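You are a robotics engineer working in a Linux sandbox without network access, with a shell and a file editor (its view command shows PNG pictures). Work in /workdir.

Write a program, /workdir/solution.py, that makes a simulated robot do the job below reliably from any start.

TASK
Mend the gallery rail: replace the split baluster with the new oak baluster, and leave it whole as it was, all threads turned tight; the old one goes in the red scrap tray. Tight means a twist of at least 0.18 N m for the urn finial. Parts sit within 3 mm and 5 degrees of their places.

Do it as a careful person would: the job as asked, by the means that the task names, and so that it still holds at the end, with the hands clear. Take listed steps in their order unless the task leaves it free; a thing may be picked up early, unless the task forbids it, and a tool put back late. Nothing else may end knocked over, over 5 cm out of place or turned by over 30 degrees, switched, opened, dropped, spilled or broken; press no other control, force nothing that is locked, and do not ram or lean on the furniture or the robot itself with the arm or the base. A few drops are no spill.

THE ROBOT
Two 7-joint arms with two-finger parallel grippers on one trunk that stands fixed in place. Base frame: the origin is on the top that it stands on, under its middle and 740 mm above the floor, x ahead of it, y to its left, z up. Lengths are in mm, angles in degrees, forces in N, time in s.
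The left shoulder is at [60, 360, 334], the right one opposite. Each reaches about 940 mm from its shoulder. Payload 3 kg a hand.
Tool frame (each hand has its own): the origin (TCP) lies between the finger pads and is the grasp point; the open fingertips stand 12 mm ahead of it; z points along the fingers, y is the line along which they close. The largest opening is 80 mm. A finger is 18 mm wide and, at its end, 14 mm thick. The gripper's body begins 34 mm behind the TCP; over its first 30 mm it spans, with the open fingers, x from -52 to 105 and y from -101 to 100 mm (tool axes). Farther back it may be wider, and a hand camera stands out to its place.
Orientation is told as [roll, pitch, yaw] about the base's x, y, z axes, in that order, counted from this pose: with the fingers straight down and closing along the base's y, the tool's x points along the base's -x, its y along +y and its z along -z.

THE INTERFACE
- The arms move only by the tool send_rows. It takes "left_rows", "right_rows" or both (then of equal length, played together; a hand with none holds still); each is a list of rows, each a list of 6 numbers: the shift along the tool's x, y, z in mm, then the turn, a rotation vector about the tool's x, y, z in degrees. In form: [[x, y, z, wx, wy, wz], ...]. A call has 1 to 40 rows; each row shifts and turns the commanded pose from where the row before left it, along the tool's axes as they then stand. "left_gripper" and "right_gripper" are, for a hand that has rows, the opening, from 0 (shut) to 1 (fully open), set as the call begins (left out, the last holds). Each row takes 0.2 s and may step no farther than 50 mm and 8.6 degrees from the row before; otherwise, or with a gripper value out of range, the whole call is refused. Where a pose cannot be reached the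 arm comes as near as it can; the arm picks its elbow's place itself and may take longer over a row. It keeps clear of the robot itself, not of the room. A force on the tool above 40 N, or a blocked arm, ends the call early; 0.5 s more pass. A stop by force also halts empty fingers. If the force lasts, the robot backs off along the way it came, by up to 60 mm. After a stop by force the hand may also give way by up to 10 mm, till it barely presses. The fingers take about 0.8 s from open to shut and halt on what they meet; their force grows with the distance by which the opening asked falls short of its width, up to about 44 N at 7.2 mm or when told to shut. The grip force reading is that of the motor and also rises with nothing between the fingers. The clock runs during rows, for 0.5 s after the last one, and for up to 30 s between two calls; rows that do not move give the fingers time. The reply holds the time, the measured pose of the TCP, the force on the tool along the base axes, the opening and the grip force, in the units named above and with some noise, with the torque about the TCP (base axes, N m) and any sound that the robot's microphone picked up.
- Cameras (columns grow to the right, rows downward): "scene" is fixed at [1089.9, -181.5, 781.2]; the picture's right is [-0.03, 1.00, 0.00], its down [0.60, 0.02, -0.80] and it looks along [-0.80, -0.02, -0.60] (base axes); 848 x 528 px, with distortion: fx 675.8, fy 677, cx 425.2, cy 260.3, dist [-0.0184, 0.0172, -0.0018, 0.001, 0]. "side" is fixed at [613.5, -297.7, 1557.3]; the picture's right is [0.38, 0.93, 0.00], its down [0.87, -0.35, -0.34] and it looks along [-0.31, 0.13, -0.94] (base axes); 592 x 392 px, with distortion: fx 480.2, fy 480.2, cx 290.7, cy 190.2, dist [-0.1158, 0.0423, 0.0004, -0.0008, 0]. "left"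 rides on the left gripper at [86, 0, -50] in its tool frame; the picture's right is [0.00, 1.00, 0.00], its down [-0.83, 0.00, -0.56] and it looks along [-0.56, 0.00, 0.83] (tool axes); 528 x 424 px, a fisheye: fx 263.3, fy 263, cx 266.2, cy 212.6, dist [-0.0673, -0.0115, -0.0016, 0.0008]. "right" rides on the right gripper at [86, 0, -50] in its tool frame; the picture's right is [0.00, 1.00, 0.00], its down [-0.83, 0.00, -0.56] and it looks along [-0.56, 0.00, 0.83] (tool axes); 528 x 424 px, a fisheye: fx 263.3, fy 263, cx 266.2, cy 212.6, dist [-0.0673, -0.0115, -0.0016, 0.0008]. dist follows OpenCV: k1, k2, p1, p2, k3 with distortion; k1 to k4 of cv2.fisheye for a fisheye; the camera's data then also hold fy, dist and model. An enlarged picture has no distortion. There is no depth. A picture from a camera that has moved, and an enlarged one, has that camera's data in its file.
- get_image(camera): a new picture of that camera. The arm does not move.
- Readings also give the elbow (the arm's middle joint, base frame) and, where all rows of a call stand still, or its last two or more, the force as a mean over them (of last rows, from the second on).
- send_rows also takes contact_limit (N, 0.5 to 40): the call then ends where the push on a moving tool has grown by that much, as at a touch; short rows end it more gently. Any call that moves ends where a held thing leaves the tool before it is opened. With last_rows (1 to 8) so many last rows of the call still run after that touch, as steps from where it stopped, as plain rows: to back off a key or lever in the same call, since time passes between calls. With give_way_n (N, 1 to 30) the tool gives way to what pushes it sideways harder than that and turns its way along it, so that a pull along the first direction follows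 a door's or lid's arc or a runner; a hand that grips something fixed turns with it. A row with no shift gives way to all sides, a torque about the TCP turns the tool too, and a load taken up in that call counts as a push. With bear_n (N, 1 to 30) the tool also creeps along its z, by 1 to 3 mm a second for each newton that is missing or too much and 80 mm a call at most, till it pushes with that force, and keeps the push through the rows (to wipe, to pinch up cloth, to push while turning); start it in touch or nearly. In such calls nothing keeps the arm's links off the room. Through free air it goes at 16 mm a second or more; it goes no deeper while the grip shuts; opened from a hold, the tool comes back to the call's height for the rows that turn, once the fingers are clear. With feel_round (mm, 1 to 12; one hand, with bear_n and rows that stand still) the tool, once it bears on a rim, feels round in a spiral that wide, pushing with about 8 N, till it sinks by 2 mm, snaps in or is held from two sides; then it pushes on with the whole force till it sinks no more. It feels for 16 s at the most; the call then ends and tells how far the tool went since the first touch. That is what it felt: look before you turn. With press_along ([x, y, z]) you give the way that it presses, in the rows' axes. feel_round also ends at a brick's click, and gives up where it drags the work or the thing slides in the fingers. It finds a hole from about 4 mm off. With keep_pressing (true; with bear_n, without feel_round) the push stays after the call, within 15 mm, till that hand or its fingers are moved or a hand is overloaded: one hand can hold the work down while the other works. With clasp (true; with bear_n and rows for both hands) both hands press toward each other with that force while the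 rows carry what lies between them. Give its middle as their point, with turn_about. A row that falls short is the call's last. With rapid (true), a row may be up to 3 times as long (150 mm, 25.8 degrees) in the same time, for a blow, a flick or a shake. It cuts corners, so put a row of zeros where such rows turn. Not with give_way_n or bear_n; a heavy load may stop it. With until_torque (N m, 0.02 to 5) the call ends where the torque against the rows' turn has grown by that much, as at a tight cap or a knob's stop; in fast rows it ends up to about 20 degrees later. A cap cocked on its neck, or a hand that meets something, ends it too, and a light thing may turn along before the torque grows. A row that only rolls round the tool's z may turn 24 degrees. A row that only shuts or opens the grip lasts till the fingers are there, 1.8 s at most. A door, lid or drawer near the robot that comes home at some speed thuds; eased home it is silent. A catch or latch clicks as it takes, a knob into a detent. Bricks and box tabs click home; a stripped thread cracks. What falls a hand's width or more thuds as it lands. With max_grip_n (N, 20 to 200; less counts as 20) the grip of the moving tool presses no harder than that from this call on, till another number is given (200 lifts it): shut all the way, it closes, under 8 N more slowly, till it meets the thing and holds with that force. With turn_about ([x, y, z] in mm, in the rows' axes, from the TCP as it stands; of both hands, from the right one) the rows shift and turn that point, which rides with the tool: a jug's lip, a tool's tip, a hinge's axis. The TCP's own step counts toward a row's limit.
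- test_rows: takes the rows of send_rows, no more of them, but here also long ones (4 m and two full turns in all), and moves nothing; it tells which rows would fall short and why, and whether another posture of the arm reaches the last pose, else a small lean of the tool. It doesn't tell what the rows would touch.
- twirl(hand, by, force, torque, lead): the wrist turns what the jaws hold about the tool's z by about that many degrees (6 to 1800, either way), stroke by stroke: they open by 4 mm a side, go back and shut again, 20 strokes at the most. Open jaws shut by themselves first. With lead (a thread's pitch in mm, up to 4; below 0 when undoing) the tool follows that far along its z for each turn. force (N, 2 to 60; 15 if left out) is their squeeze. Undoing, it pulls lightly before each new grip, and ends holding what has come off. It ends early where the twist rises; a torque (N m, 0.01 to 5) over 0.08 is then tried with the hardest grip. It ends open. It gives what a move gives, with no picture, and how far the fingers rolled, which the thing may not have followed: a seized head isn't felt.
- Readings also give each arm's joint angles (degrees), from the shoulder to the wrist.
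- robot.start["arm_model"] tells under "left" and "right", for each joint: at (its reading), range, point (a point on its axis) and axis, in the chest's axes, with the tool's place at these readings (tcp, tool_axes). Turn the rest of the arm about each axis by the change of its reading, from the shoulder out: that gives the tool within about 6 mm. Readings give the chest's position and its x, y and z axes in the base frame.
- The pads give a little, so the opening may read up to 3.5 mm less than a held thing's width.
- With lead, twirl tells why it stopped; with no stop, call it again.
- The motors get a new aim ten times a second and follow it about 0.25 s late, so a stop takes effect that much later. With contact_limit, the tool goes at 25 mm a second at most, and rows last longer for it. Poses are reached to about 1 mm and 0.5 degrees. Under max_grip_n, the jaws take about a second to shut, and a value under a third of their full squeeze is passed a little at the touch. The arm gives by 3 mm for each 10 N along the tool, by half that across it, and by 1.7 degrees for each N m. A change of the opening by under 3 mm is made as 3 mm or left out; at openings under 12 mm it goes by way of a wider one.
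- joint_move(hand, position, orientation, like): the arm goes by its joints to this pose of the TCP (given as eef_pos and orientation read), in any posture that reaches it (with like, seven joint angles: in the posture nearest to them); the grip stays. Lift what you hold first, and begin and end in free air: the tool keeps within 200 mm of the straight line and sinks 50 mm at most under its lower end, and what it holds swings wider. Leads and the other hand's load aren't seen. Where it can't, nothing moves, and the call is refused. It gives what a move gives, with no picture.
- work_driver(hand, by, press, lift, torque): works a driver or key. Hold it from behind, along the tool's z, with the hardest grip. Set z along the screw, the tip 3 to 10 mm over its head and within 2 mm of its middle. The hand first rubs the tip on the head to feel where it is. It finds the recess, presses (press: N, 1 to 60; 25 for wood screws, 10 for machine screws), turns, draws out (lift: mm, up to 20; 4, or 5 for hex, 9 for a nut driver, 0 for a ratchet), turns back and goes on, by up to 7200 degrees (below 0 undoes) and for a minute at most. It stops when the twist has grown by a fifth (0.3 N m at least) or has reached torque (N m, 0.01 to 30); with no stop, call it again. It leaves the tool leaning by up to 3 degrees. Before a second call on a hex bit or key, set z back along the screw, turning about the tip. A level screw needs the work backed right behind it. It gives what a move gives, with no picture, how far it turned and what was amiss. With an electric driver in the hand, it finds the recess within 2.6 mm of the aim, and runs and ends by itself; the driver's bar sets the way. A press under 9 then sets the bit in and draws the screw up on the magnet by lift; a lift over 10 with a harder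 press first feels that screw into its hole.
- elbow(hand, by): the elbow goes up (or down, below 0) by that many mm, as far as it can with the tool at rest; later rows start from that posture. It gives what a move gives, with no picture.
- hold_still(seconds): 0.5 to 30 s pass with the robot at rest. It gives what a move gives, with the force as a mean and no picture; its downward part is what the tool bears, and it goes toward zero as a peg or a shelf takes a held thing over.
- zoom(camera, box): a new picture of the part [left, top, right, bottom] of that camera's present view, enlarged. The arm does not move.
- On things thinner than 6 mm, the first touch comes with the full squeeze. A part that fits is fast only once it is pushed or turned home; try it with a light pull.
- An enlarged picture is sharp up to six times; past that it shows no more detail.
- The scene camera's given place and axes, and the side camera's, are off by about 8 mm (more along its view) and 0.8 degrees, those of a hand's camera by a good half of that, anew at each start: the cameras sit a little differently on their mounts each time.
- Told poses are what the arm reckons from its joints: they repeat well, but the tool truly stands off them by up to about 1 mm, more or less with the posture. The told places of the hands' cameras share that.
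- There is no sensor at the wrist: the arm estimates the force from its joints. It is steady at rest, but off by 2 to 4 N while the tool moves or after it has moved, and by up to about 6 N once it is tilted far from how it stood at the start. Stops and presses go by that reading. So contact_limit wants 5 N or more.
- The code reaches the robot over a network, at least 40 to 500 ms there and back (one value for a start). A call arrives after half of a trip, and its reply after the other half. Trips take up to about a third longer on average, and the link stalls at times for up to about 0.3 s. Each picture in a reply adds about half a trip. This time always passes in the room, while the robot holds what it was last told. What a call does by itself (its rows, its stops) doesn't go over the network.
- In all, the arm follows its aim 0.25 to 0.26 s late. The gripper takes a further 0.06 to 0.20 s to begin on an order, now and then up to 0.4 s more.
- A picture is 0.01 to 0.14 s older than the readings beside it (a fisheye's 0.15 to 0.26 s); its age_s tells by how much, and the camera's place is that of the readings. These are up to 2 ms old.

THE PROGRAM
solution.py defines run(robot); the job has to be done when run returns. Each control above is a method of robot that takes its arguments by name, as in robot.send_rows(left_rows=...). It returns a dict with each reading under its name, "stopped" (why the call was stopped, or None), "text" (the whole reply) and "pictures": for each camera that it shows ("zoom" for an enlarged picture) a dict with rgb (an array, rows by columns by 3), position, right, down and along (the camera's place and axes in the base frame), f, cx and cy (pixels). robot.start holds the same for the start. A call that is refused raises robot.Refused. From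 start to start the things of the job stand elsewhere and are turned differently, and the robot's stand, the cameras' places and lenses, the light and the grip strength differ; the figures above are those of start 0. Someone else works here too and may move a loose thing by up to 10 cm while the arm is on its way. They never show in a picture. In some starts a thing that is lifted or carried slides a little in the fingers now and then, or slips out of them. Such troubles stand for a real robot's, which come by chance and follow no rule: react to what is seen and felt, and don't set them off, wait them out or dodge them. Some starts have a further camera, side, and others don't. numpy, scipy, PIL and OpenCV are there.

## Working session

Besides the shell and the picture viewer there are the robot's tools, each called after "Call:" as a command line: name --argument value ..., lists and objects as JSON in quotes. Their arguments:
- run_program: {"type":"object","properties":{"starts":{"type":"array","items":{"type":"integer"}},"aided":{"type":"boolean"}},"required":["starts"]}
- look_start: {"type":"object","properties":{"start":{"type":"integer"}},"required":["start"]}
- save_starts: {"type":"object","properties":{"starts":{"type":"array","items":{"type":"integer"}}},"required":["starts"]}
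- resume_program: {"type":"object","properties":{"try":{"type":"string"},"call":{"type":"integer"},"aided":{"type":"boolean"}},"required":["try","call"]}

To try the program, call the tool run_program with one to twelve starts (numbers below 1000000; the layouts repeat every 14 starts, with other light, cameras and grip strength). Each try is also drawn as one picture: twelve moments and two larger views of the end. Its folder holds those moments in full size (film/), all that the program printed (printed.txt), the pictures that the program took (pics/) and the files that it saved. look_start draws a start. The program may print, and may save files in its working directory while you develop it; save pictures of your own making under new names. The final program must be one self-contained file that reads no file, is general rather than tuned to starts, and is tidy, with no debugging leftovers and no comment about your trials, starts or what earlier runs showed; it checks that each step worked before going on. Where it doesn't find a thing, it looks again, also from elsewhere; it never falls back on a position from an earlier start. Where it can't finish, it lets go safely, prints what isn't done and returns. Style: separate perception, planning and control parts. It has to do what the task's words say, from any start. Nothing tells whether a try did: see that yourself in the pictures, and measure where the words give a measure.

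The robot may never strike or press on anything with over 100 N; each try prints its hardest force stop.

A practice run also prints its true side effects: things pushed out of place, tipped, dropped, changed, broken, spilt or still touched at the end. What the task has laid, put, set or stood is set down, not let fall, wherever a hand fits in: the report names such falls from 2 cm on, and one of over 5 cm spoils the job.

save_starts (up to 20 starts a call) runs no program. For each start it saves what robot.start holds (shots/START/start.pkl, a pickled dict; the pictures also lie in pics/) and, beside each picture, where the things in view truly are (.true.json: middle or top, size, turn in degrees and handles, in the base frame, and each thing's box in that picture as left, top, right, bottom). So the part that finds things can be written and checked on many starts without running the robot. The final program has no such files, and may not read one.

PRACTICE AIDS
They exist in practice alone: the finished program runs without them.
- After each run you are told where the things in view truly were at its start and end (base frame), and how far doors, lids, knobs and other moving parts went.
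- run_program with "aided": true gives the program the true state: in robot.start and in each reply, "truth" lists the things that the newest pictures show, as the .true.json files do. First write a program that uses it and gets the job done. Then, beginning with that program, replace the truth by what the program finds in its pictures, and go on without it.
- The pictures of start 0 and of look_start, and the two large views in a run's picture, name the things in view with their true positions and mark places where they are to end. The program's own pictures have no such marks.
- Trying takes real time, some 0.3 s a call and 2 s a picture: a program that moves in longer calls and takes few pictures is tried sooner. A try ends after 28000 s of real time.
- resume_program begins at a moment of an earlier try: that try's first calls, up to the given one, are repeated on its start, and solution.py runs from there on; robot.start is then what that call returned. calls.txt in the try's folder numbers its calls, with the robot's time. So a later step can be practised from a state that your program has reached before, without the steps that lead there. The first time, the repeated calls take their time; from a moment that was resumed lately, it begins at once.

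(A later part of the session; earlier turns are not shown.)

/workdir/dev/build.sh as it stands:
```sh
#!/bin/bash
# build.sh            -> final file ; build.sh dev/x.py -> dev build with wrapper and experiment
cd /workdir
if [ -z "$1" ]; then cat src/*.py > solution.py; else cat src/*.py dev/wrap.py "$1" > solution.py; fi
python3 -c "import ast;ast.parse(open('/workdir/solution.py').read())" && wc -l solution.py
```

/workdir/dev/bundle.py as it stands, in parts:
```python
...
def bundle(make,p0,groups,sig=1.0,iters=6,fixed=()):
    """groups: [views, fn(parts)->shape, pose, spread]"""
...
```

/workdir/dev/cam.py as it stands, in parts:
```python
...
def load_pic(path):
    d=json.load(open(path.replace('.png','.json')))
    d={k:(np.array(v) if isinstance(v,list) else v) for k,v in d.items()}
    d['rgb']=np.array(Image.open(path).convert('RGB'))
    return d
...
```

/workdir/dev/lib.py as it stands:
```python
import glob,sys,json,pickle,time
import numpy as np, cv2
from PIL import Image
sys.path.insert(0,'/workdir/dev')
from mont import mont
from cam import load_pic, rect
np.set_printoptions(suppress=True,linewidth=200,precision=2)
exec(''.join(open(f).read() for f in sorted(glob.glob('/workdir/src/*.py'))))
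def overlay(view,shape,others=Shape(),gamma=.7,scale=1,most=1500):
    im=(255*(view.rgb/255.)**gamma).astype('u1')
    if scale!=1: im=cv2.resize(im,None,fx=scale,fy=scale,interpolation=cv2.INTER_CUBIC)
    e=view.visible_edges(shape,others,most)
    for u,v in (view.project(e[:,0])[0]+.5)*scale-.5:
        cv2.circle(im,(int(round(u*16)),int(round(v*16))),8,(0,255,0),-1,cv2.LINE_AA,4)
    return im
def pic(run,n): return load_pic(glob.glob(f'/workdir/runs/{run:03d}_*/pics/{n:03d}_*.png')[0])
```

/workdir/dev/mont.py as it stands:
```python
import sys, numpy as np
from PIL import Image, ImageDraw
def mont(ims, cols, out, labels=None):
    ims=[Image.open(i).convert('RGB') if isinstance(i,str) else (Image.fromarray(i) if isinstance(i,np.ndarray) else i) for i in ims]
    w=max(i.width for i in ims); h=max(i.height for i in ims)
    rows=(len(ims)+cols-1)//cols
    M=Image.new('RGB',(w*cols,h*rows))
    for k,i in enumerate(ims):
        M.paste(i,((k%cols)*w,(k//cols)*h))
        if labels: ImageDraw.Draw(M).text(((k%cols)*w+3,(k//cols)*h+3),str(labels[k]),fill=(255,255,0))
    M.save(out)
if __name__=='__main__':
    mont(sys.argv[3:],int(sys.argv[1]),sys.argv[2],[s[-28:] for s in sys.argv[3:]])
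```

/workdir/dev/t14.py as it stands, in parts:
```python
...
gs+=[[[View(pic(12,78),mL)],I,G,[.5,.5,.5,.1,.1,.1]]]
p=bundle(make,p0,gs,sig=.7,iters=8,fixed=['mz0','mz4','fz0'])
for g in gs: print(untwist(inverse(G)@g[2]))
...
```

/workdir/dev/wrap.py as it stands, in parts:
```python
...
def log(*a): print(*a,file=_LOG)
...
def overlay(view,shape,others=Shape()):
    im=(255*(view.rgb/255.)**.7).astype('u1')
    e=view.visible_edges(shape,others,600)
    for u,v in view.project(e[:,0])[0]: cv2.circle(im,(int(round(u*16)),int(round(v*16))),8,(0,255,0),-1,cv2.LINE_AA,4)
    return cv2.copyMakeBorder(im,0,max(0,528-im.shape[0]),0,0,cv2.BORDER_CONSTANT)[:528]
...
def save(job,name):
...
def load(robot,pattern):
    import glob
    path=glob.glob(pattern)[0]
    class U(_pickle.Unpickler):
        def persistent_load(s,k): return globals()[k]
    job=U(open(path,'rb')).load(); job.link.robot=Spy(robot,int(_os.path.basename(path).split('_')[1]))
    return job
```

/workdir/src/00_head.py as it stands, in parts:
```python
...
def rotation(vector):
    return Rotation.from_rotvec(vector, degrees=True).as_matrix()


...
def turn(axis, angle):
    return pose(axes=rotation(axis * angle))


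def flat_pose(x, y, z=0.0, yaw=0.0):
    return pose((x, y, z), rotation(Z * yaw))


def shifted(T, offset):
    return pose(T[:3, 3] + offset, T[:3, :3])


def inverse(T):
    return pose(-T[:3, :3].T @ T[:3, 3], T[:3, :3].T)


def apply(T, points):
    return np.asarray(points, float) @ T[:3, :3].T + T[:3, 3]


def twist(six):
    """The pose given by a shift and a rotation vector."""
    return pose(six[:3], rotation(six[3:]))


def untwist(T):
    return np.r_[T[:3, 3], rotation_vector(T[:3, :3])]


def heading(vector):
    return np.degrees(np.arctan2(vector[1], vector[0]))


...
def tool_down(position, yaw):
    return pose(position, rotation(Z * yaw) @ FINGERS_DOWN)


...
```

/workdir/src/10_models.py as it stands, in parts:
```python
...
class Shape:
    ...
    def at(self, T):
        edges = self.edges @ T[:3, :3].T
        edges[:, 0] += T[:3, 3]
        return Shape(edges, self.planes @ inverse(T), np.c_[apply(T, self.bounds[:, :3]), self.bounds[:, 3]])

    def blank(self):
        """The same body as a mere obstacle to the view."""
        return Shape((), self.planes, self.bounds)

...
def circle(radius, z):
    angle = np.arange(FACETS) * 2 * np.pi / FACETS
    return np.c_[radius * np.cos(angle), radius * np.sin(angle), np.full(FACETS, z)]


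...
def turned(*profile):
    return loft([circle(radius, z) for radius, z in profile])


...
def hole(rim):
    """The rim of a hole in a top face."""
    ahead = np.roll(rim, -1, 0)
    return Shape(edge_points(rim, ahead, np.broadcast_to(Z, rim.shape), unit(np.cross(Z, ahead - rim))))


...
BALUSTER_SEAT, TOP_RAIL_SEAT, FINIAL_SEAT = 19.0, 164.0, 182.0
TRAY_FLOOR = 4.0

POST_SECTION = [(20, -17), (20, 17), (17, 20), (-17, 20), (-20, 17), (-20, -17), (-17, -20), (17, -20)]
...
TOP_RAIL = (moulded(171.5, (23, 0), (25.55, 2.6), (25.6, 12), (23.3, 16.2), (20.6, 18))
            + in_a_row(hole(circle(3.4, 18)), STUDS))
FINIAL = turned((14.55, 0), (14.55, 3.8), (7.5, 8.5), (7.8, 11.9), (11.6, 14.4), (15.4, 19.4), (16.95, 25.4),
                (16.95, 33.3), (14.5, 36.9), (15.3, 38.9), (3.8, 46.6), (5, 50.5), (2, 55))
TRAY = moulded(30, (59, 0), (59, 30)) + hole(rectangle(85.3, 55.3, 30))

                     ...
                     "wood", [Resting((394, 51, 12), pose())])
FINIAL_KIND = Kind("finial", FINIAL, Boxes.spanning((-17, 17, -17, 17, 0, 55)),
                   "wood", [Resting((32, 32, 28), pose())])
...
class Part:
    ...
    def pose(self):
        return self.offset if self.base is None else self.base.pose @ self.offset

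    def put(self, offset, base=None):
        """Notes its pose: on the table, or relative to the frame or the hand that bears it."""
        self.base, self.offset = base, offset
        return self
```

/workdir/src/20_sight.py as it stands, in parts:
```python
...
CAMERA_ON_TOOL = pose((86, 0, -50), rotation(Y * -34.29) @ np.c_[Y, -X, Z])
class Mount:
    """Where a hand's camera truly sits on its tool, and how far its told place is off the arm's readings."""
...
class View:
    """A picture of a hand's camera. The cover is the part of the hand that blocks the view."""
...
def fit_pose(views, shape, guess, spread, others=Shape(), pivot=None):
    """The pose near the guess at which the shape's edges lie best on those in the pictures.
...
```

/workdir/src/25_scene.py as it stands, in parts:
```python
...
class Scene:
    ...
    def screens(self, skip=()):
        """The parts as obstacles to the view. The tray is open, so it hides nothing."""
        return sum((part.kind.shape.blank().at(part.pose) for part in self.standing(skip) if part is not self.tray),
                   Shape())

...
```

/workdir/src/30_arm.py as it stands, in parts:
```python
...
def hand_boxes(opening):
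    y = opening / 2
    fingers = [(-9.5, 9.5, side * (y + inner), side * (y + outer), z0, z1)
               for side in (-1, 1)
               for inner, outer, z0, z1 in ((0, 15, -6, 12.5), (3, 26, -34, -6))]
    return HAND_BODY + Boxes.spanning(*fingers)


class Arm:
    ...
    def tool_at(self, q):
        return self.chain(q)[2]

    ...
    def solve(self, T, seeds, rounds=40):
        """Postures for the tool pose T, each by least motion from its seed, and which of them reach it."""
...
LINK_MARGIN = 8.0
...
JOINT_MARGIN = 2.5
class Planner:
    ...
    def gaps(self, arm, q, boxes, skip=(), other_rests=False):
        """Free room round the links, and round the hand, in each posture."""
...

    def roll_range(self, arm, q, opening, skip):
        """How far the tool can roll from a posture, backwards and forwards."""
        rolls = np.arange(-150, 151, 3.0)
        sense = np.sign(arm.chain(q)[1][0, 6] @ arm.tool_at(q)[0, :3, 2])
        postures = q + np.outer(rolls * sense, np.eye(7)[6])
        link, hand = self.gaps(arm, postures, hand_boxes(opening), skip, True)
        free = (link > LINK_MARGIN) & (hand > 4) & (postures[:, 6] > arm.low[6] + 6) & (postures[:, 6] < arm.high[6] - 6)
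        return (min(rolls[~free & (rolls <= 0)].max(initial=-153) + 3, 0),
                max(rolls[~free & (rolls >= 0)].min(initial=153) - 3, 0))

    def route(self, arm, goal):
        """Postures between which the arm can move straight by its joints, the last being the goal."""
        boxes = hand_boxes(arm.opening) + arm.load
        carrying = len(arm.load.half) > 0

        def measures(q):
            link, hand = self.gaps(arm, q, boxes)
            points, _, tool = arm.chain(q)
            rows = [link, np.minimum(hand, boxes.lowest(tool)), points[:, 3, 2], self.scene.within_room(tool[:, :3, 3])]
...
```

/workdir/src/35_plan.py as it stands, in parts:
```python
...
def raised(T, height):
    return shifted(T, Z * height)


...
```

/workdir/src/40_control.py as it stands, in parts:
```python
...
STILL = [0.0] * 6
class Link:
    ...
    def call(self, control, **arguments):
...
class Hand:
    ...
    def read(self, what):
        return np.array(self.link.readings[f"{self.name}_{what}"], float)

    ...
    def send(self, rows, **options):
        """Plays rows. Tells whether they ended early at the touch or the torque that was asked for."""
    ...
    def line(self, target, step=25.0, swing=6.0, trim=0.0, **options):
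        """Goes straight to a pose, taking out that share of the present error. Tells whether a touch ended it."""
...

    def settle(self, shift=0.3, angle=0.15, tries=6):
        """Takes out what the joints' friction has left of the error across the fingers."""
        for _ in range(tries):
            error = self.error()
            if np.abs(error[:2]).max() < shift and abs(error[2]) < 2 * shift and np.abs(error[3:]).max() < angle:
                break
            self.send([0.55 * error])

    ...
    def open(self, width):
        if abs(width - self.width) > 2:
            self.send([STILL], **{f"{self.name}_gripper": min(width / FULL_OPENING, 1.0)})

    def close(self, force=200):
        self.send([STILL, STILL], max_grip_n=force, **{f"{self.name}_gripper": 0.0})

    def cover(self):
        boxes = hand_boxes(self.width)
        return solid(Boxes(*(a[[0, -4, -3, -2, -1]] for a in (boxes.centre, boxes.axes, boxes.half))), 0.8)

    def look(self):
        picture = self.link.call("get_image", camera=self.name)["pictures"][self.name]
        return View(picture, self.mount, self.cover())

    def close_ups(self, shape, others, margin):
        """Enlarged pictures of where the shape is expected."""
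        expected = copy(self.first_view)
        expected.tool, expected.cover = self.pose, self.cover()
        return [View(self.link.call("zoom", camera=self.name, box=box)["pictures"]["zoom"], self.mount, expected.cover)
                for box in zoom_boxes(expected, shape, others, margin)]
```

```bash
cd /workdir/dev; sed -i "s/^pts=.*/pts=np.array([(14.9, 0.0), (15, 4.0), (7.77, 8.86), (8.35, 11.93), (11.86, 15.06), (15.85, 19.98), (17.5, 26.89), (17.4, 34.2), (14.55, 37.9), (15.85, 40.1), (4.06, 48.3), (5.2, 52.1), (1.94, 56.2)])\/1.02/; s/fixed=\['mz0','mz4','fz0'\]/fixed=[k for k in p0 if k[0]=='m']+['fz0']/" t14.py; python3 t14.py
```

```text
match [0.77 0.74 0.77 0.71 0.76 0.69 0.8  0.72 0.77 0.77 0.7  0.77 0.71 0.78 0.68 0.77]
f1=-167.75(0.02) f2=167.79(0.02) fy1=-0.03(0.02) fy2=-0.03(0.02) ty=-0.07(0.01) tx=0.06(0.02) po=19.94(0.01) pc=16.88(0.01) fr0=14.90(0.02) fr1=14.93(0.02) fz1=3.88(0.03) fr2=7.72(0.08) fz2=8.70(0.09) fr3=9.27(0.32) fz3=12.62(0.33) fr4=11.85(0.31) fz4=14.92(0.34) fr5=15.87(0.05) fz5=19.93(0.11) fr6=17.44(0.02) fz6=26.75(0.20) fr7=17.34(0.02) fz7=33.91(0.10) fr8=14.49(0.05) fz8=37.69(0.05) fr9=15.76(0.01) fz9=39.95(0.02) fr10=4.03(0.03) fz10=48.16(0.04) fr11=5.15(0.02) fz11=51.89(0.03) fr12=1.93(0.02) fz12=55.92(0.03)
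[-0.28  0.39 -0.24  0.12 -0.    0.01]
[-0.04  0.02 -0.13  0.01 -0.05  0.02]
[-0.25  0.82  0.08  0.14  0.09  0.03]
[-0.04  0.08 -0.05 -0.06 -0.04  0.01]
[-0.24 -0.21 -0.04 -0.21 -0.03  0.06]
[ 0.01 -0.14 -0.12 -0.11  0.03  0.01]
[ 0.48  0.48  0.55  0.08 -0.17  0.06]
[-0.28  0.1  -0.16 -0.01  0.04  0.  ]
[ 1.36  0.84  0.15  0.29  0.06 -0.1 ]
[-0.56 -0.18  0.62  0.16  0.36 -0.12]
[ 0.99 -2.48  0.2  -0.29  0.03 -0.19]
[-0.25  0.29 -0.39  0.09  0.03  0.02]
[ 0.19  0.25 -0.6  -0.04  0.03 -0.  ]
[-0.33  0.18 -0.55  0.1   0.01  0.04]
[ 1.33  0.12 -0.75  0.11  0.18 -0.15]
[ 0.45 -0.29 -0.42  0.09 -0.15  0.05]
[(14.9, 0.0), (14.93, 3.88), (7.72, 8.7), (9.27, 12.62), (11.85, 14.92), (15.87, 19.93), (17.44, 26.75), (17.34, 33.91), (14.49, 37.69), (15.76, 39.95), (4.03, 48.16), (5.15, 51.89), (1.93, 55.92)]
```

```bash
cd /workdir; python3 - <<'E'
s=open('src/10_models.py').read()
a=s.index('FINIAL = turned'); b=s.index('TRAY = moulded')
s=s[:a]+'''FINIAL = turned((14.9, 0), (14.9, 3.9), (7.7, 8.7), (8.6, 12.2), (11.85, 14.9), (15.9, 19.9), (17.45, 26.75),
                (17.35, 33.9), (14.5, 37.7), (15.75, 39.95), (4.05, 48.15), (5.15, 51.9), (1.95, 55.9))
'''+s[b:]
s=s.replace('(-17, 17, -17, 17, 0, 55)','(-17, 17, -17, 17, 0, 56)')
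s=s.replace('TRAY_FLOOR = 4.0','TRAY_FLOOR = 4.0\nTHREAD_PITCH = 1.0')
open('src/10_models.py','w').write(s)
s=open('src/30_arm.py').read()
a=s.index('    def roll_range('); b=s.index('    def route(self')
s=s[:a]+'''    def roll_range(self, arm, q, opening, skip):
        """How far the tool can roll from a posture, backwards and forwards."""
        T, ends = arm.tool_at(q)[0], []
        for step in (-5, 5):
            track = [q]
            for roll in np.arange(1, 31) * step:
                (posture,), (reached,) = arm.solve(T @ turn(Z, roll), track[-1], 6)
                if not reached or np.minimum(posture - arm.low, arm.high - posture).min() < 2 * JOINT_MARGIN:
                    break
                track.append(posture)
            link, hand = self.gaps(arm, np.array(track), hand_boxes(opening), skip, True)
            ends.append(step * np.argmin(np.r_[(link > LINK_MARGIN)[1:] & (hand > 4)[1:], False]))
        return ends

'''+s[b:]
open('src/30_arm.py','w').write(s)
s=open('src/40_control.py').read()
s=s.replace('''    def cover(self):''','''    def twirl(self, angle, torque):
        """One stroke along a thread. Gives why it ended early, if it did, and how far it went."""
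        reply = self.link.call("twirl", hand=self.name, by=float(angle), lead=float(np.sign(angle) * THREAD_PITCH),
                               force=30, torque=torque)
        self.aim = self.pose
        return reply["stopped"] or "", abs(reply["fingers rolled"])

    def cover(self):''')
open('src/40_control.py','w').write(s)
E
cat > dev/x4.py <<'E'
def run(robot):
    job=load(robot,'/workdir/runs/012_start9/state_0075*'); L=job.hands['left']; scene=job.scene
    f=max(scene.finials,key=lambda p:p.pose[0,3]); others=scene.screens([f])
    def meas(P,sp=(2,2,2,.2,.2,.01),oth=others):
        return fit_pose(L.close_ups(FINIAL.at(P),oth,4),FINIAL,P,sp,oth).pose
    P=meas(f.pose); yaw=heading(L.pose[:3,1])-90
    T=tool_down(apply(P,Z*30),yaw); L.line(T,trim=.5); L.send([STILL]); P=meas(P)
    lo,hi=job.planner.roll_range(L.arm,L.arm.q,56,[f]); log('range',lo,hi)
    lo=max(lo,hi-150); total=0
    for i in range(30):
        L.line(tool_down(apply(P,Z*30),yaw)@turn(Z,hi)if 0 else tool_down(apply(P,Z*30),yaw)@turn(Z,(hi+lo)/2),swing=20,trim=.5)
        L.line(tool_down(apply(P,Z*30),yaw)@turn(Z,hi),swing=20,trim=.5)
        why,r=L.twirl(lo-hi,0.6); total+=r; log(total,L.arm.q)
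        if why: break
        P=meas(P)
    L.send([STILL]*2); P=meas(P,(3,3,3,2,2,.01)); log('inhand',untwist(inverse(L.pose)@P))
    f.put(inverse(L.pose)@P,L)
    L.line(raised(L.aim,12)); L.line(tool_down(apply(f.seat,Z*67)*0+apply(scene.frame.pose@f.seat,Z*67),yaw),swing=15,trim=.5); L.send([STILL]*2)
    P=meas(f.pose,(3,3,3,2,2,.01)); log('inhand',untwist(inverse(L.pose)@P)); f.put(inverse(L.pose)@P,L)
    L.look(); L.send([STILL]); save(job,'off')
E
dev/build.sh dev/x4.py
```

```text
1309 solution.py
```

Call:
resume_program --try "012_start9" --call 75 --aided true

```text
start 9: the program crashed; ended at 294 s after 67 calls; force stops 0; side effects: gallery finial1 is still touched; picture: runs/013_start9/film.png
truly, at the start (base frame, mm): gallery base rail middle [121.0, -100.0, 95.0], turned 45.0 degrees; oak baluster middle [42.0, -179.0, 90.0], turned 45.0 degrees; oak baluster middle [81.0, -139.0, 90.0], turned 45.0 degrees; oak baluster middle [121.0, -100.0, 90.0], turned 45.0 degrees; oak baluster middle [383.0, -63.0, 11.0], turned 42.0 degrees; oak baluster middle [200.0, -21.0, 90.0], turned 45.0 degrees; mortised sub rail middle [121.0, -100.0, 157.0], turned 45.0 degrees; molded top rail middle [121.0, -100.0, 173.0], turned 45.0 degrees; urn finial middle [2.0, -219.0, 209.0], turned 45.0 degrees; urn finial middle [240.0, 19.0, 209.0], turned 45.0 degrees; split baluster middle [161.0, -60.0, 90.0], turned 45.0 degrees; red scrap tray top [417.0, 106.0, 4.0], turned 45.0 degrees; red scrap tray middle [417.0, 106.0, 15.0], turned 45.0 degrees
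truly, at the end (base frame, mm): gallery base rail middle [121.0, -101.0, 95.0], turned 45.0 degrees; oak baluster middle [42.0, -180.0, 90.0], turned 45.0 degrees; oak baluster middle [82.0, -140.0, 90.0], turned 45.0 degrees; oak baluster middle [121.0, -101.0, 90.0], turned 45.0 degrees; oak baluster middle [383.0, -63.0, 11.0], turned 42.0 degrees; oak baluster middle [201.0, -21.0, 90.0], turned 45.0 degrees; mortised sub rail middle [121.0, -101.0, 157.0], turned 45.0 degrees; molded top rail middle [121.0, -101.0, 173.0], turned 45.0 degrees; urn finial middle [3.0, -219.0, 209.0], turned 45.0 degrees; urn finial middle [239.0, 19.0, 233.0], turned 137.0 degrees; split baluster middle [161.0, -61.0, 90.0], turned 45.0 degrees; red scrap tray top [417.0, 106.0, 4.0], turned 45.0 degrees; red scrap tray middle [417.0, 106.0, 15.0], turned 45.0 degrees
Traceback (most recent call last):
  File "solution.py", line 1024, in call
    reply = getattr(self.robot, control)(**arguments)
  File "solution.py", line 1236, in g
    try: r=f(**kw)
           ~^^^^^^
Refused: row 1 steps farther than a row can; nothing moved

During handling of the above exception, another exception occurred:

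Traceback (most recent call last):
  File "solution.py", line 1307, in run
    L.line(raised(L.aim,12)); L.line(tool_down(apply(f.seat,Z*67)*0+apply(scene.frame.pose@f.seat,Z*67),yaw),swing=15,trim=.5); L.send([STILL]*2)
                              ~~~~~~^^^^^^^^^^^^^^^^^^^^^^^^^^^^^^^^^^^^^^^^^^^^^^^^^^^^^^^^^^^^^^^^^^^^^^^^^^^^^^^^^^^^^^^^^^
  File "solution.py", line 1080, in line
    if self.send(rows, **options):
       ~~~~~~~~~^^^^^^^^^^^^^^^^^
  File "solution.py", line 1067, in send
    stopped = self.link.call("send_rows", **{f"{self.name}_rows": rows[first:first + 40]}, **options)["stopped"]
              ~~~~~~~~~~~~~~^^^^^^^^^^^^^^^^^^^^^^^^^^^^^^^^^^^^^^^^^^^^^^^^^^^^^^^^^^^^^^^^^^^^^^^^^
  File "solution.py", line 1026, in call
    raise Trouble(f"{control} was refused: {refusal}")
<run_path>.Trouble: send_rows was refused: row 1 steps farther than a row can; nothing moved
```

```bash
cd /workdir; grep -vE "zoom|TRUTH" runs/013_start9/log.txt | cut -c1-230 | sed -E 's/ rows=/ /; s/send_rows/S/; s/ lead=.*torque=0.6//' | (head -24; echo ...; tail -22)
```

```text
   fit1 meas d=[-0.04 -0.58 -0.28  0.16  0.01 -0.  ] at=[240.25  18.06 181.76] yaw=44.97 m=0.79 n=338 sd=[0.05 0.09 0.07 0.11 0.08 0.01]
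#77 23s S l 1:[-2.3, 0.1, 4.1, 0.0, -0.0, -0.1] t=92.0 p=[240.2,18.0,211.3] o=[0.1,0.0,135.3] F=[-0.2,0.5,0.1] M=[-0.11,-0.03,-0.01] w=60.0/0.0
#78 23s S l 1:[0.0, 0.0, 0.0, 0.0, 0.0, 0.0] t=92.8 p=[240.2,18.0,211.8] o=[0.1,0.0,135.3] F=[0.8,1.1,0.6] M=[-0.18,0.09,-0.02] w=60.0/0.0
   fit2 meas d=[ 0.15  0.06  0.06  0.08  0.03 -0.  ] at=[240.32  18.21 181.82] yaw=44.97 m=0.80 n=335 sd=[0.05 0.09 0.06 0.11 0.08 0.01]
range -150 75
#80 24s S l 1:[0.0, -0.2, -0.0, 0.0, 0.0, 0.0] t=93.8 p=[240.2,18.0,211.7] o=[0.1,0.0,135.3] F=[0.6,0.9,0.5] M=[-0.16,0.06,-0.02] w=60.0/0.1
#81 24s S l 4:[0.0, -0.1, -0.1, 0.0, 0.0, 75.0] t=95.3 p=[240.9,18.5,211.6] o=[0.0,-0.3,59.8] F=[-1.9,-0.4,1.0] M=[-0.05,-0.18,0.06] w=60.0/0.0
#82 30s twirl l by=-150.0 t=105.7 p=[238.3,18.4,212.1] o=[-0.3,0.1,-149.9] F=[-1.4,-0.3,-1.2] M=[-0.02,-0.18,0.07] w=52.2/0.0
     >> fingers rolled: -150.0 | strokes: 2
150.0 [100.9 -21.4 -40.8 156.  -20.7  42.7 -72.3]
   fit3 meas d=[-0.11  0.89  0.71 -0.22  0.13  0.  ] at=[239.61  18.76 182.52] yaw=44.97 m=0.77 n=376 sd=[0.08 0.05 0.06 0.08 0.12 0.01]
#84 31s S l 4:[1.3, -0.4, -0.4, -0.3, 0.1, 74.9] t=107.3 p=[239.5,18.4,212.7] o=[0.0,-0.1,134.7] F=[-0.2,-0.3,-1.1] M=[-0.09,-0.14,0.02] w=52.2/0.0
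#85 31s S l 4:[-0.1, -0.2, 0.1, -0.0, 0.0, 74.8] t=108.7 p=[239.7,18.8,212.4] o=[-0.1,0.2,59.9] F=[0.2,0.8,-0.3] M=[-0.22,-0.01,-0.06] w=52.2/0.1
#86 37s twirl l by=-150.0 t=119.1 p=[238.2,18.4,213.1] o=[-0.1,0.1,-149.5] F=[0.0,1.9,-1.1] M=[-0.13,0.12,-0.13] w=51.9/0.1
     >> fingers rolled: -150.0 | strokes: 2
300.0 [ 98.  -20.8 -37.8 156.2 -19.   42.2 -73. ]
   fit4 meas d=[-0.17  0.08  0.45 -0.01  0.02 -0.  ] at=[239.43  18.7  182.98] yaw=44.97 m=0.78 n=374 sd=[0.08 0.05 0.06 0.08 0.12 0.01]
#88 38s S l 4:[1.2, -0.3, 0.1, -0.2, -0.0, 75.3] t=120.7 p=[239.2,18.5,212.8] o=[-0.1,0.2,134.9] F=[-0.7,0.0,-0.6] M=[0.02,-0.09,0.04] w=51.9/0.0
#89 39s S l 4:[0.0, -0.2, -0.1, -0.0, -0.1, 74.9] t=122.1 p=[240.1,18.7,213.0] o=[0.2,0.2,60.2] F=[-1.1,0.7,-0.4] M=[-0.2,-0.19,0.11] w=51.9/0.0
#90 44s twirl l by=-150.0 t=132.7 p=[238.2,18.3,213.5] o=[0.0,0.0,-149.5] F=[-0.2,0.7,0.8] M=[-0.05,0.09,-0.12] w=52.4/0.0
     >> fingers rolled: -150.0 | strokes: 2
450.0 [ 96.7 -20.6 -36.4 156.3 -18.1  42.1 -73.7]
   fit5 meas d=[ 0.07 -0.06  0.36 -0.01 -0.01 -0.  ] at=[239.53  18.7  183.34] yaw=44.97 m=0.77 n=374 sd=[0.09 0.05 0.06 0.08 0.12 0.01]
#92 45s S l 4:[1.3, -0.4, 0.2, 0.0, 0.0, 75.3] t=134.3 p=[239.3,18.4,213.7] o=[0.0,0.1,134.8] F=[-1.0,-0.6,-2.3] M=[0.1,-0.05,-0.05] w=52.4/0.1
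...
#129 110s S l 4:[-0.1, 0.2, -0.2, -0.0, -0.0, 74.8] t=256.8 p=[239.8,18.7,216.6] o=[-0.1,0.1,59.9] F=[-0.8,-0.4,-0.7] M=[-0.05,-0.05,0.0] w=52.2/0.0
#130 116s twirl l by=-150.0 t=267.4 p=[239.2,18.2,217.2] o=[-0.1,0.0,-149.6] F=[-1.3,2.3,-0.3] M=[-0.31,-0.08,-0.08] w=52.4/0.0
     >> fingers rolled: -150.0 | strokes: 2
1950.0 [ 93.8 -20.4 -33.3 156.  -16.4  42.6 -75.2]
   fit15 meas d=[-0.02 -0.19  0.29  0.02 -0.    0.  ] at=[240.54  18.38 187.43] yaw=44.97 m=0.78 n=376 sd=[0.08 0.05 0.06 0.08 0.12 0.01]
#132 117s S l 4:[1.3, -0.2, -0.2, -0.1, 0.1, 75.2] t=269.0 p=[240.4,18.2,217.8] o=[-0.1,0.1,134.7] F=[0.5,1.4,-1.4] M=[-0.2,-0.09,-0.08] w=52.4/0.0
#133 117s S l 4:[-0.0, -0.2, 0.2, -0.0, -0.1, 74.8] t=270.3 p=[241.1,18.7,217.0] o=[0.1,-0.1,59.8] F=[-1.7,0.7,-0.3] M=[-0.19,-0.16,-0.06] w=52.4/0.0
#134 123s twirl l by=-150.0 t=280.7 p=[238.8,17.6,217.6] o=[-0.2,-0.2,-149.5] F=[0.9,2.7,-0.9] M=[-0.36,0.05,-0.07] w=51.9/0.0
     >> fingers rolled: -150.0 | strokes: 2
2100.0 [ 94.  -20.4 -33.4 155.9 -16.2  42.7 -75.2]
   fit16 meas d=[-0.06 -0.21  0.51  0.    0.02 -0.  ] at=[240.65  18.19 187.94] yaw=44.97 m=0.77 n=375 sd=[0.08 0.05 0.06 0.08 0.12 0.01]
#136 124s S l 4:[1.8, -0.6, -0.3, -0.0, 0.3, 75.3] t=282.4 p=[240.4,18.0,217.9] o=[-0.2,-0.1,134.9] F=[-1.6,-0.9,-0.8] M=[0.04,-0.09,0.02] w=51.9/0.1
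#137 124s S l 4:[0.0, -0.2, -0.0, -0.1, 0.0, 74.8] t=283.7 p=[240.4,18.6,217.8] o=[-0.1,0.2,60.0] F=[-1.3,0.5,-0.5] M=[-0.13,-0.02,0.07] w=51.9/0.0
#138 129s twirl l by=-150.0 t=292.1 p=[238.6,17.6,223.1] o=[-0.1,0.2,-149.4] F=[-1.6,0.7,-2.3] M=[-0.2,0.0,0.0] w=34.2/27.2
     >> fingers rolled: -150.0 | strokes: 2 | stopped: it has come off its thread and is still held
2250.0 [ 93.6 -21.2 -32.7 155.6 -16.6  43.7 -74.6]
#139 129s S l 2:[0.0, 0.0, 0.0, 0.0, 0.0, 0.0] t=293.1 p=[238.6,17.6,223.0] o=[-0.1,0.2,-149.4] F=[-1.5,0.7,-2.2] M=[-0.2,0.0,0.0] w=34.2/26.5
   fit17 meas d=[-0.84  0.11  5.22 -0.18 -0.03 -0.  ] at=[240.    17.69 193.16] yaw=44.97 m=0.74 n=347 sd=[0.08 0.05 0.07 0.08 0.14 0.01]
inhand [  1.14   0.69  29.85 178.3  -22.48   0.61]
#141 130s S l 1:[0.0, -0.0, -12.0, 0.0, 0.0, 0.0] t=294.1 p=[238.3,18.1,235.3] o=[-0.1,0.2,-149.4] F=[-0.7,-0.1,-1.8] M=[-0.02,0.06,-0.08] w=34.2/26.9
#142 S REFUSED row 1 steps farther than a row can; nothing moved {'left_rows': [[0.2705, 0.2636, -2.2213, -0.0361, -0.0174, 12.5667], [0.2559, -0.0844, -2.3209, -0.0361, -0.0174, 12.5667], [0.2309, -0.1366, -2.3211, -0.036
   TROUBLE S was refused: row 1 steps farther than a row can; nothing moved
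```

```bash
cd /workdir; python3 - <<'E'
s=open('src/40_control.py').read()
s=s.replace('''    def settle(self''','''    def roll_to(self, target):
        """Rolls round the fingers' axis to the target's side, then goes to it."""
        angle = heading((self.aim[:3, :3].T @ target[:3, 0])[:2])
        count = int(abs(angle) / 20) + 1
        self.send([[0, 0, 0, 0, 0, angle / count]] * count)
        self.aim = self.aim @ turn(Z, angle)
        self.line(target, trim=0.6)

    def settle(self''')
open('src/40_control.py','w').write(s)
E
cat > dev/x5.py <<'E'
def run(robot):
    job=load(robot,'/workdir/runs/012_start9/state_0075*'); job.link.robot.n=141; L=job.hands['left']; scene=job.scene
    job.link.call('hold_still',seconds=0.5); L.aim=L.pose
    f=max(scene.finials,key=lambda p:p.pose[0,3]); others=scene.screens([f])
    def meas(P,sp=(2,2,2,.2,.2,.01),oth=others):
        return fit_pose(L.close_ups(FINIAL.at(P),oth,4),FINIAL,P,sp,oth).pose
    f.put(pose((1,.7,30),rotation(X*180)),L)
    seat=scene.frame.pose@f.seat
    L.line(tool_down(apply(seat,Z*60),210)); L.roll_to(tool_down(apply(seat,Z*60),100)); L.send([STILL])
    P=meas(f.pose,(2,2,2,2,2,.01)); log('inhand',untwist(inverse(L.pose)@P)); f.put(inverse(L.pose)@P,L)
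    L.look()
    stud=turned((2.8,0),(2.8,6.2),(1.85,7.2)); sh=stud+hole(circle(3.4,0)); oth=FINIAL.blank().at(f.pose)
    vs=L.close_ups((sh+turned((15,0),(15,1))).at(seat),oth,4)
    S=fit_pose(vs,sh,seat,(2,2,.5,.1,.1,.01),oth).pose
    S2=fit_pose(vs,TOP_RAIL,scene.top_rail.pose,(2,2,.5,.1,.1,.1),oth,seat).pose
    L.send([STILL]); save(job,'hover')
    T=shifted(L.aim,S[:3,3]-f.pose[:3,3]+L.pose[:3,3]-L.aim[:3,3]); L.line(raised(T,11),trim=.5); L.settle(.4,.3); log('finial',f.pose[:3,3],'stud',S[:3,3])
    log(L.line(raised(T,1),step=1,contact_limit=6)); L.send([STILL]*2); log('finial',f.pose[:3,3])
    P=meas(f.pose,(2,2,2,2,2,.01)); log('inhand',untwist(inverse(L.pose)@P)); L.look()
    lo,hi=100,40
    for i in range(30):
        why,r=L.twirl(60 if i<3 else 150,0.3)
        P=meas(P,(2,2,2,1,1,.01))
        if why: break
        L.roll_to(tool_down(apply(P,Z*30),100 if i<2 else 190))
    L.look()
E
dev/build.sh dev/x5.py
```

```text
1323 solution.py
```

Call:
resume_program --try "013_start9" --call 141 --aided true

```text
start 9: the program ran to its end; ended at 616 s after 82 calls; force stops 0; side effects: none; picture: runs/014_start9/film.png
truly, at the start (base frame, mm): gallery base rail middle [121.0, -100.0, 95.0], turned 45.0 degrees; oak baluster middle [42.0, -179.0, 90.0], turned 45.0 degrees; oak baluster middle [81.0, -139.0, 90.0], turned 45.0 degrees; oak baluster middle [121.0, -100.0, 90.0], turned 45.0 degrees; oak baluster middle [383.0, -63.0, 11.0], turned 42.0 degrees; oak baluster middle [200.0, -21.0, 90.0], turned 45.0 degrees; mortised sub rail middle [121.0, -100.0, 157.0], turned 45.0 degrees; molded top rail middle [121.0, -100.0, 173.0], turned 45.0 degrees; urn finial middle [2.0, -219.0, 209.0], turned 45.0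 degrees; urn finial middle [240.0, 19.0, 209.0], turned 45.0 degrees; split baluster middle [161.0, -60.0, 90.0], turned 45.0 degrees; red scrap tray top [417.0, 106.0, 4.0], turned 45.0 degrees; red scrap tray middle [417.0, 106.0, 15.0], turned 45.0 degrees
truly, at the end (base frame, mm): gallery base rail middle [124.0, -101.0, 95.0], turned 45.0 degrees; oak baluster middle [44.0, -180.0, 90.0], turned 45.0 degrees; oak baluster middle [84.0, -140.0, 90.0], turned 45.0 degrees; oak baluster middle [124.0, -101.0, 90.0], turned 45.0 degrees; oak baluster middle [383.0, -63.0, 11.0], turned 42.0 degrees; oak baluster middle [204.0, -22.0, 90.0], turned 45.0 degrees; mortised sub rail middle [124.0, -101.0, 157.0], turned 45.0 degrees; molded top rail middle [124.0, -101.0, 173.0], turned 45.0 degrees; urn finial middle [5.0, -219.0, 209.0], turned 45.0 degrees; urn finial middle [243.0, 17.0, 209.0], turned 2.0 degrees; split baluster middle [164.0, -62.0, 90.0], turned 45.0 degrees; red scrap tray top [417.0, 106.0, 4.0], turned 45.0 degrees; red scrap tray middle [417.0, 106.0, 15.0], turned 45.0 degrees
```

```bash
cd /workdir; cat > dev/sl.sh <<'E'
#!/bin/bash
# short log: sl.sh run [maxwidth]
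grep -vE " zoom |get_image" /workdir/runs/$(printf %03d $((10#$1)))_*/log.txt | sed -E 's/ rows=/ /; s/send_rows/S/; s/joint_move/J/; s/ lead=\S* force=\S*//; s/, /,/g; s/\.0([],])/\1/g; s/ sd=.*//; s/ +/ /g' | cut -c1-${2:-200}
E
chmod +x dev/sl.sh; dev/sl.sh 14 | grep -v "fingers rolled: 150.0 | strokes: 2$" | (head -42; echo ...; tail -12); cd dev;  python3 -c "
from mont import mont
import glob
mont(['../runs/014_start9/fit00%d.jpg'%i for i in (1,2,3,4)]+sorted(glob.glob('../runs/014_start9/pics/*left.png'))[-3:-1],3,'view/a.png')"
```

```text
#142 106s hold_still r seconds=0.5 t=295.2 p=[-42.8,-117.2,900.7] o=[-27.2,-24.6,164] F=[0.2,0.6,0.7] M=[-0.31,-0.19,-0.02] w=80.0/0.1
#143 106s S l 1:[1.6,-0,-6.9,-0.1,-0.2,0.6] t=295.9 p=[240,18.2,242] o=[-0.1,0.2,-149.9] F=[0,1.3,-2.4] M=[-0.15,-0.01,-0.11] w=34.2/26.9
#144 107s S l 6:[0,0,0,0,0,110] t=298.1 p=[240.2,18.6,241.8] o=[-0.2,-0.1,100.1] F=[-1,-0.1,-1.6] M=[-0.06,-0.09,-0.1] w=34.2/26.7
#145 107s S l 1:[0,0.2,-0.1,-0.1,0.1,0.1] t=298.9 p=[240.1,18.6,241.8] o=[-0.1,-0.1,100.1] F=[-1,-0.2,-1.6] M=[-0.03,-0.07,-0.09] w=34.2/27.3
#146 108s S l 1:[0,0,0,0,0,0] t=299.6 p=[240.1,18.5,241.8] o=[-0.1,-0.1,100.1] F=[-1,-0.3,-1.5] M=[-0.03,-0.06,-0.08] w=34.2/27.2
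 TRUTH galleryb[121,-101,95]/45/0 oakbalus[42,-180,90]/45/0 oakbalus[82,-140,90]/45/0 oakbalus[121,-101,90]/45/0 oakbalus[383,-63,11]/42/90 oakbalus[201,-21,90]/45/0 mortised[121,-101,157]/45/0 molded
 fit1 meas d=[ 0.3 1.02 0.06 -0.17 0.32 -0. ] at=[240.68 17.33 211.86] yaw=-79.90 m=0.81 n=348
inhand [ 1.3 -0.32 29.94 179.83 0. 0.5 ]
 fit2 run d=[-1.15 -2.11 1.97 -0.02 0.02 0. ] at=[240.55 16.19 184. ] yaw=44.97 m=0.71 n=98
 fit3 run d=[-0.03 -0.9 0.13 -0.02 -0.03 0.01] at=[ 121.65 -100.91 164.11] yaw=44.98 m=0.78 n=43
#150 110s S l 1:[0,0,0,0,0,0] t=301.0 p=[240.1,18.6,241.8] o=[-0.1,-0.1,100.1] F=[-1.1,-0.2,-1.5] M=[-0.04,-0.08,-0.07] w=34.2/26.8
=== SAVED 150 hover
#151 110s S l 1:[1.2,0.2,17,-0,0,0] t=301.8 p=[239.4,17.4,225] o=[-0.1,0.1,100.1] F=[0.2,1.8,0.7] M=[-0.18,0.08,0.02] w=34.2/26.9
#152 110s S l 1:[0.1,-0.3,0,-0.1,-0.1,0.1] t=302.5 p=[239.9,17.3,225.1] o=[0,0.2,100.1] F=[-1.2,0.9,1.2] M=[-0.08,-0.05,0.02] w=34.2/26.7
finial [240.46 15.97 195.17] stud [240.55 16.19 184. ]
#153 111s S l 10:[0,0,10,0,0,0] contact_limit=6 t=304.8 p=[240.3,17.5,218.4] o=[0,0.3,100.1] F=[-1.1,4,1.7] M=[-0.13,0.02,0.1] w=34.2/27.4
 >> stopped in row 8 (left hand): the force on the tool changed by as much as was asked; the commanded pose now lies on the row's line,as far along as the tool got
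True
#154 112s S l 2:[0,0,0,0,0,0] t=305.7 p=[240.2,17.6,218.4] o=[0,0.2,100.1] F=[-0.7,3.7,0.8] M=[-0.23,-0.05,0.08] w=34.2/27.1
finial [240.76 16.27 188.47]
 TRUTH oakbalus[82,-141,90]/45/0 oakbalus[201,-22,90]/45/0 mortised[122,-101,157]/45/0 moldedto[122,-101,173]/45/0 urnfinia[3,-220,210]/45/0 urnfinia[241,17,216]/27/0 splitbal[161,-62,90]/45/0
 fit4 meas d=[-0.08 -0.07 -0.28 0.15 0.1 -0. ] at=[240.68 16.34 188.19] yaw=-79.90 m=0.78 n=348
inhand [ 1.22 -0.25 30.22 179.98 0. 0.66]
 TRUTH urnfinia[3,-220,209]/45/0 urnfinia[240,17,216]/27/0
#157 119s twirl l by=60.0 torque=0.3 t=319.5 p=[240.2,17.8,218.5] o=[-0.2,0.1,100.8] F=[-2,1.2,-0.9] M=[-0.07,-0.12,-0.09] w=52.9/0.0
 >> fingers rolled: 60.0 | strokes: 2
 TRUTH urnfinia[2,-220,209]/45/0 urnfinia[240,17,215]/-33/0
 fit5 meas d=[-0.02 0.15 -0.19 0.04 -0.07 0. ] at=[240.82 16.38 188. ] yaw=-79.90 m=0.80 n=373
#159 120s S l 1:[0,0,0,0,0,0.8] t=320.5 p=[240.1,17.8,218.4] o=[-0.2,0.1,100.3] F=[-0.4,1.5,-1.9] M=[-0.07,0.05,-0.13] w=52.9/0.0
#160 120s S l 1:[1.6,-0.4,0.4,-0.2,-0.1,0.2] t=321.3 p=[241.1,16.2,217.6] o=[0.4,0.1,99.8] F=[-1.2,2.1,-0.2] M=[-0.15,-0.03,-0.04] w=52.9/0.0
#161 126s twirl l by=60.0 torque=0.3 t=335.0 p=[240.3,16.8,217.5] o=[0.2,0,101] F=[-0.8,0.8,-0.5] M=[-0.14,0.04,0.06] w=52.2/0.1
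 >> fingers rolled: 60.0 | strokes: 2
 TRUTH urnfinia[241,17,215]/-95/0
 fit6 meas d=[-0.12 -0.13 -0.27 0.01 -0.03 0. ] at=[240.67 16.48 187.73] yaw=-79.90 m=0.80 n=378
#163 126s S l 1:[0,0,0,0,0,1] t=336.1 p=[240.4,16.8,217.4] o=[0.2,0,100] F=[-1.8,-0.8,-0.9] M=[-0.01,-0.09,0.06] w=52.2/0.0
#164 127s S l 1:[0.4,-0.2,-0.3,0.2,-0,0] t=336.8 p=[241.4,16.9,217.6] o=[0.2,0,100] F=[-1.6,-0.1,-1] M=[-0.09,-0.05,0.04] w=52.2/0.0
#165 132s twirl l by=60.0 torque=0.3 t=350.6 p=[240.6,15.9,217.5] o=[0.1,-0.1,100.5] F=[-0.1,0.2,-0.6] M=[-0.2,0.01,0.01] w=52.4/0.0
 >> fingers rolled: 60.0 | strokes: 2
 TRUTH galleryb[122,-101,95]/45/0 oakbalus[122,-101,90]/45/0 urnfinia[241,17,215]/-156/0
 fit7 meas d=[ 0.31 0.39 -0.18 -0.04 -0.05 0. ] at=[241.11 16.24 187.56] yaw=-79.90 m=0.80 n=375
#167 133s S l 5:[0,0,0,0,0,-89.5] t=352.3 p=[240.5,16.4,217.4] o=[0,-0.3,-169.5] F=[-1.6,1.2,-1.4] M=[-0.08,-0.13,-0.12] w=52.4/0.0
#168 133s S l 1:[0.6,0.1,-0.1,-0,0.2,0.3] t=353.1 p=[241.6,16.5,217.5] o=[0.1,0.1,-170.3] F=[-1.8,0.6,-0.6] M=[-0.03,-0.1,-0.03] w=52.4/0.2
...
#215 239s S l 2:[0,0,0,0,0,-30.1] t=580.6 p=[243,17.3,212.5] o=[0.1,-0.2,-169.9] F=[-0.3,0.2,0.3] M=[-0.06,0.08,0.01] w=52.4/0.1
#216 239s S l 1:[0.5,0.7,-0.1,0.1,0.2,0.1] t=581.4 p=[244.2,16.1,212.4] o=[0.1,-0.2,-169.9] F=[-0.5,0.3,-2.7] M=[-0.08,0.07,-0.01] w=52.4/0.1
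#217 247s twirl l by=150.0 torque=0.3 t=598.4 p=[243.1,17.2,211.3] o=[0.4,-0.3,159.7] F=[-0.5,-0.5,0.6] M=[0.04,-0.04,0.08] w=52.2/0.0
 >> fingers rolled: 150.0 | strokes: 3
 TRUTH oakbalus[204,-22,90]/45/0 urnfinia[5,-219,209]/45/0 urnfinia[243,17,210]/64/0
 fit20 meas d=[ 0.21 0.24 -0.2 -0.04 0.03 -0. ] at=[243.81 16.62 182.35] yaw=-79.90 m=0.72 n=359
#219 248s S l 2:[0,0,0,0,0,-30.3] t=599.6 p=[243.3,17.1,211.6] o=[-0.1,-0.3,-169.5] F=[0.1,1.4,-0.2] M=[-0.18,0.12,0.07] w=52.2/0.1
#220 248s S l 1:[0.6,0.7,-0.9,0,0.4,0.3] t=600.4 p=[242.9,16.9,212.6] o=[-0.1,0.2,-170.3] F=[-1.5,0.6,-1.8] M=[-0.03,-0.1,-0.03] w=52.2/0.1
#221 255s twirl l by=150.0 torque=0.3 t=615.4 p=[242.7,17,212.3] o=[-0.1,0.1,-171.8] F=[-0.1,0.2,-0.8] M=[0,0.03,-0.06] w=53.1/0.1
 >> fingers rolled: 41.0 | strokes: 2 | stopped: the twist at the wrist rose to the torque asked for
 TRUTH urnfinia[243,17,209]/2/0 splitbal[164,-62,90]/45/0
 fit21 meas d=[-0.31 -0.01 -0.22 -0.07 -0.25 -0. ] at=[243.74 16.93 182.13] yaw=-79.90 m=0.75 n=375
```

View /workdir/dev/view/a.png

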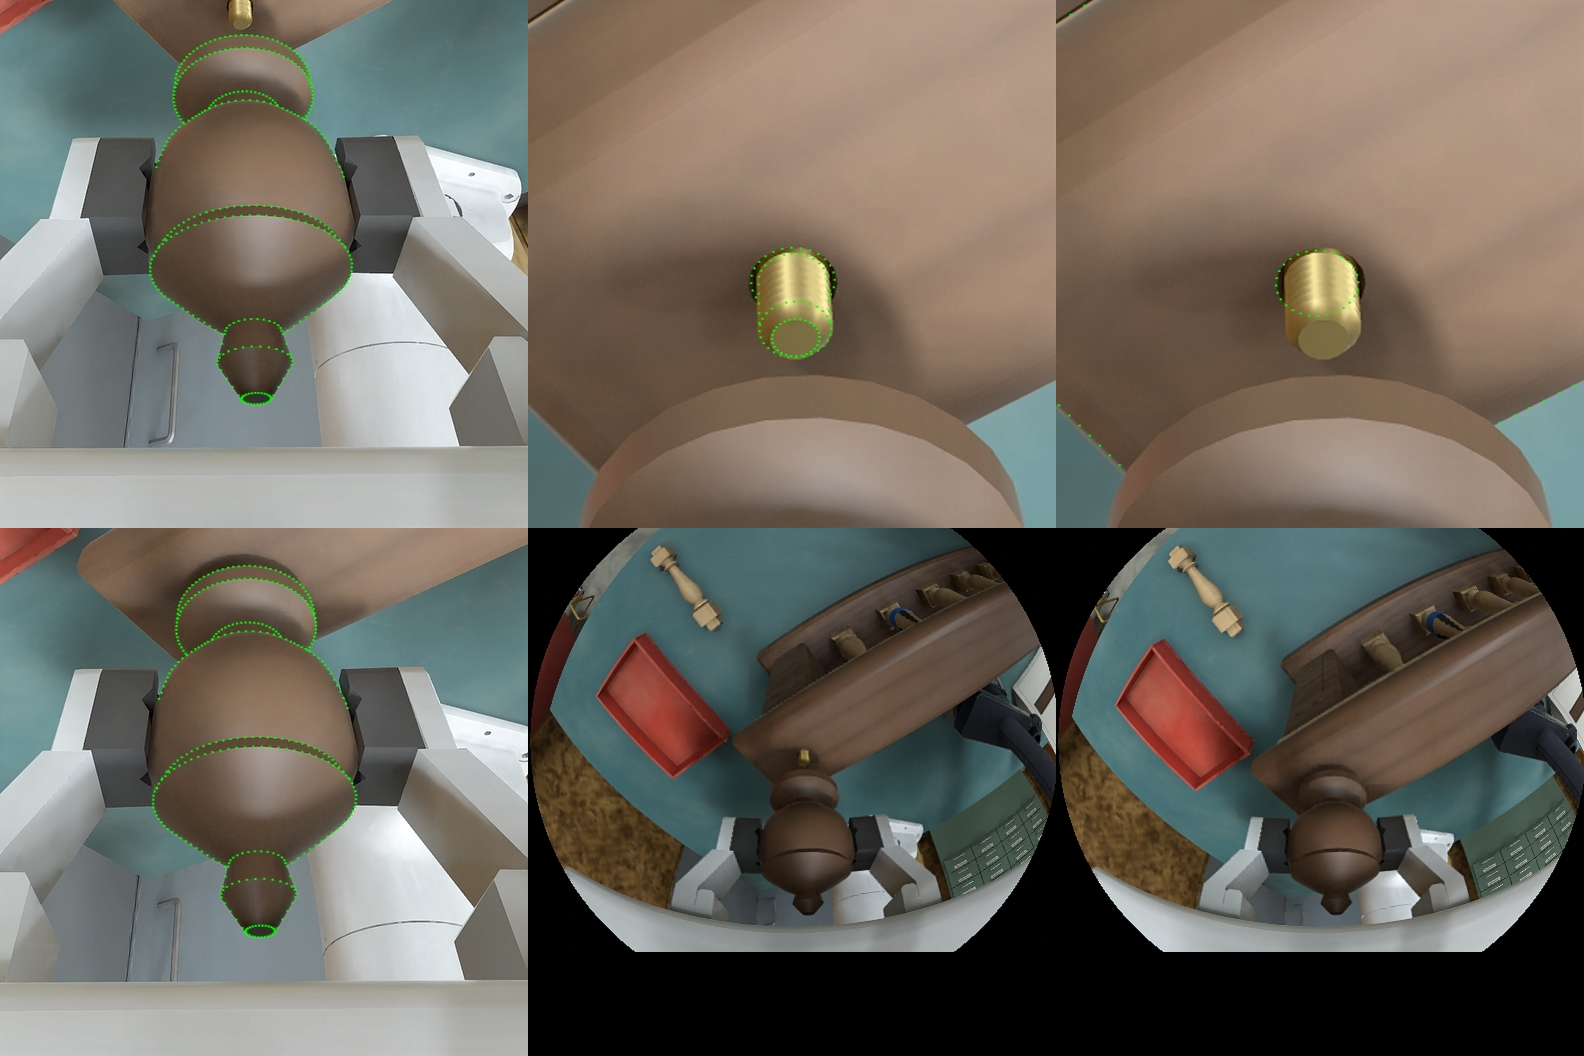

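```bash
cd /workdir; tail -2 runs/014_start9/calls.txt; cat > dev/x6.py <<'E'
def run(robot):
    job=load(robot,'/workdir/runs/012_start9/state_0075*'); job.link.robot.n=223; L=job.hands['left']; scene=job.scene
    job.link.call('hold_still',seconds=0.5); L.aim=L.pose
    r=robot.test_rows(left_rows=[[0,0,0,0,0,10]]*20); log({k:v for k,v in r.items() if k!='pictures'})
    r=robot.test_rows(left_rows=[[0,0,0,0,0,10]]*3); log({k:v for k,v in r.items() if k!='pictures'})
    L.close()
    L.send([STILL]*3)
    for i in range(26):
        L.send([[0,0,0,0,0,1.0 if i<10 else 3.0]]+[STILL]*3)
    L.open(55); L.look()
E
dev/build.sh dev/x6.py; cd dev; cat > t15.py <<'E'
from bundle import *
m=Mount(np.array([-0.4,0.68,-0.21])); m.pose=CAMERA_ON_TOOL@twist([-4.59,1.75,-0.34,0.28,0.1,0.24])
fs=sorted(glob.glob('../runs/014_start9/pics/*.png'))[:6]; print(fs)
v=View(load_pic([f for f in fs if 'zoom' in f][1]),m)
P=flat_pose(240.45,17.9,182,45)
p0=dict(r=3,c=1,rt=2,z=7,h=3.5)
make=lambda p: turned((p['r'],-3),(p['r'],p['z']-p['c']),(p['rt'],p['z']))+hole(circle(p['h'],0))
import bundle as B
for it in range(3):
    g=[[[v],lambda s:s,P,[1,1,.01,.01,.01,.01]]]
    p0=bundle(make,p0,g,sig=.5,iters=2); print(g[0][2][:3,3])
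mont([overlay(v,make(p0).at(g[0][2]))],1,'view/a.png')
E
python3 t15.py
```

```text
222 615.5 s zoom
223 615.7 s get_image
1307 solution.py
['../runs/014_start9/pics/179_zoom.png', '../runs/014_start9/pics/180_left.png', '../runs/014_start9/pics/181_zoom.png', '../runs/014_start9/pics/187_zoom.png', '../runs/014_start9/pics/188_left.png', '../runs/014_start9/pics/191_zoom.png']
match [0.86]
r=2.87(0.11) c=1.16(0.38) rt=2.10(0.12) z=6.55(0.29) h=3.63(0.14)
[239.97  18.45 182.13]
match [0.87]
r=2.88(0.11) c=1.27(0.40) rt=2.12(0.12) z=6.30(0.28) h=3.68(0.14)
[239.91  18.68 182.05]
match [0.87]
r=2.90(0.11) c=1.32(0.40) rt=2.13(0.12) z=6.18(0.28) h=3.70(0.14)
[239.87  18.8  182.  ]
```

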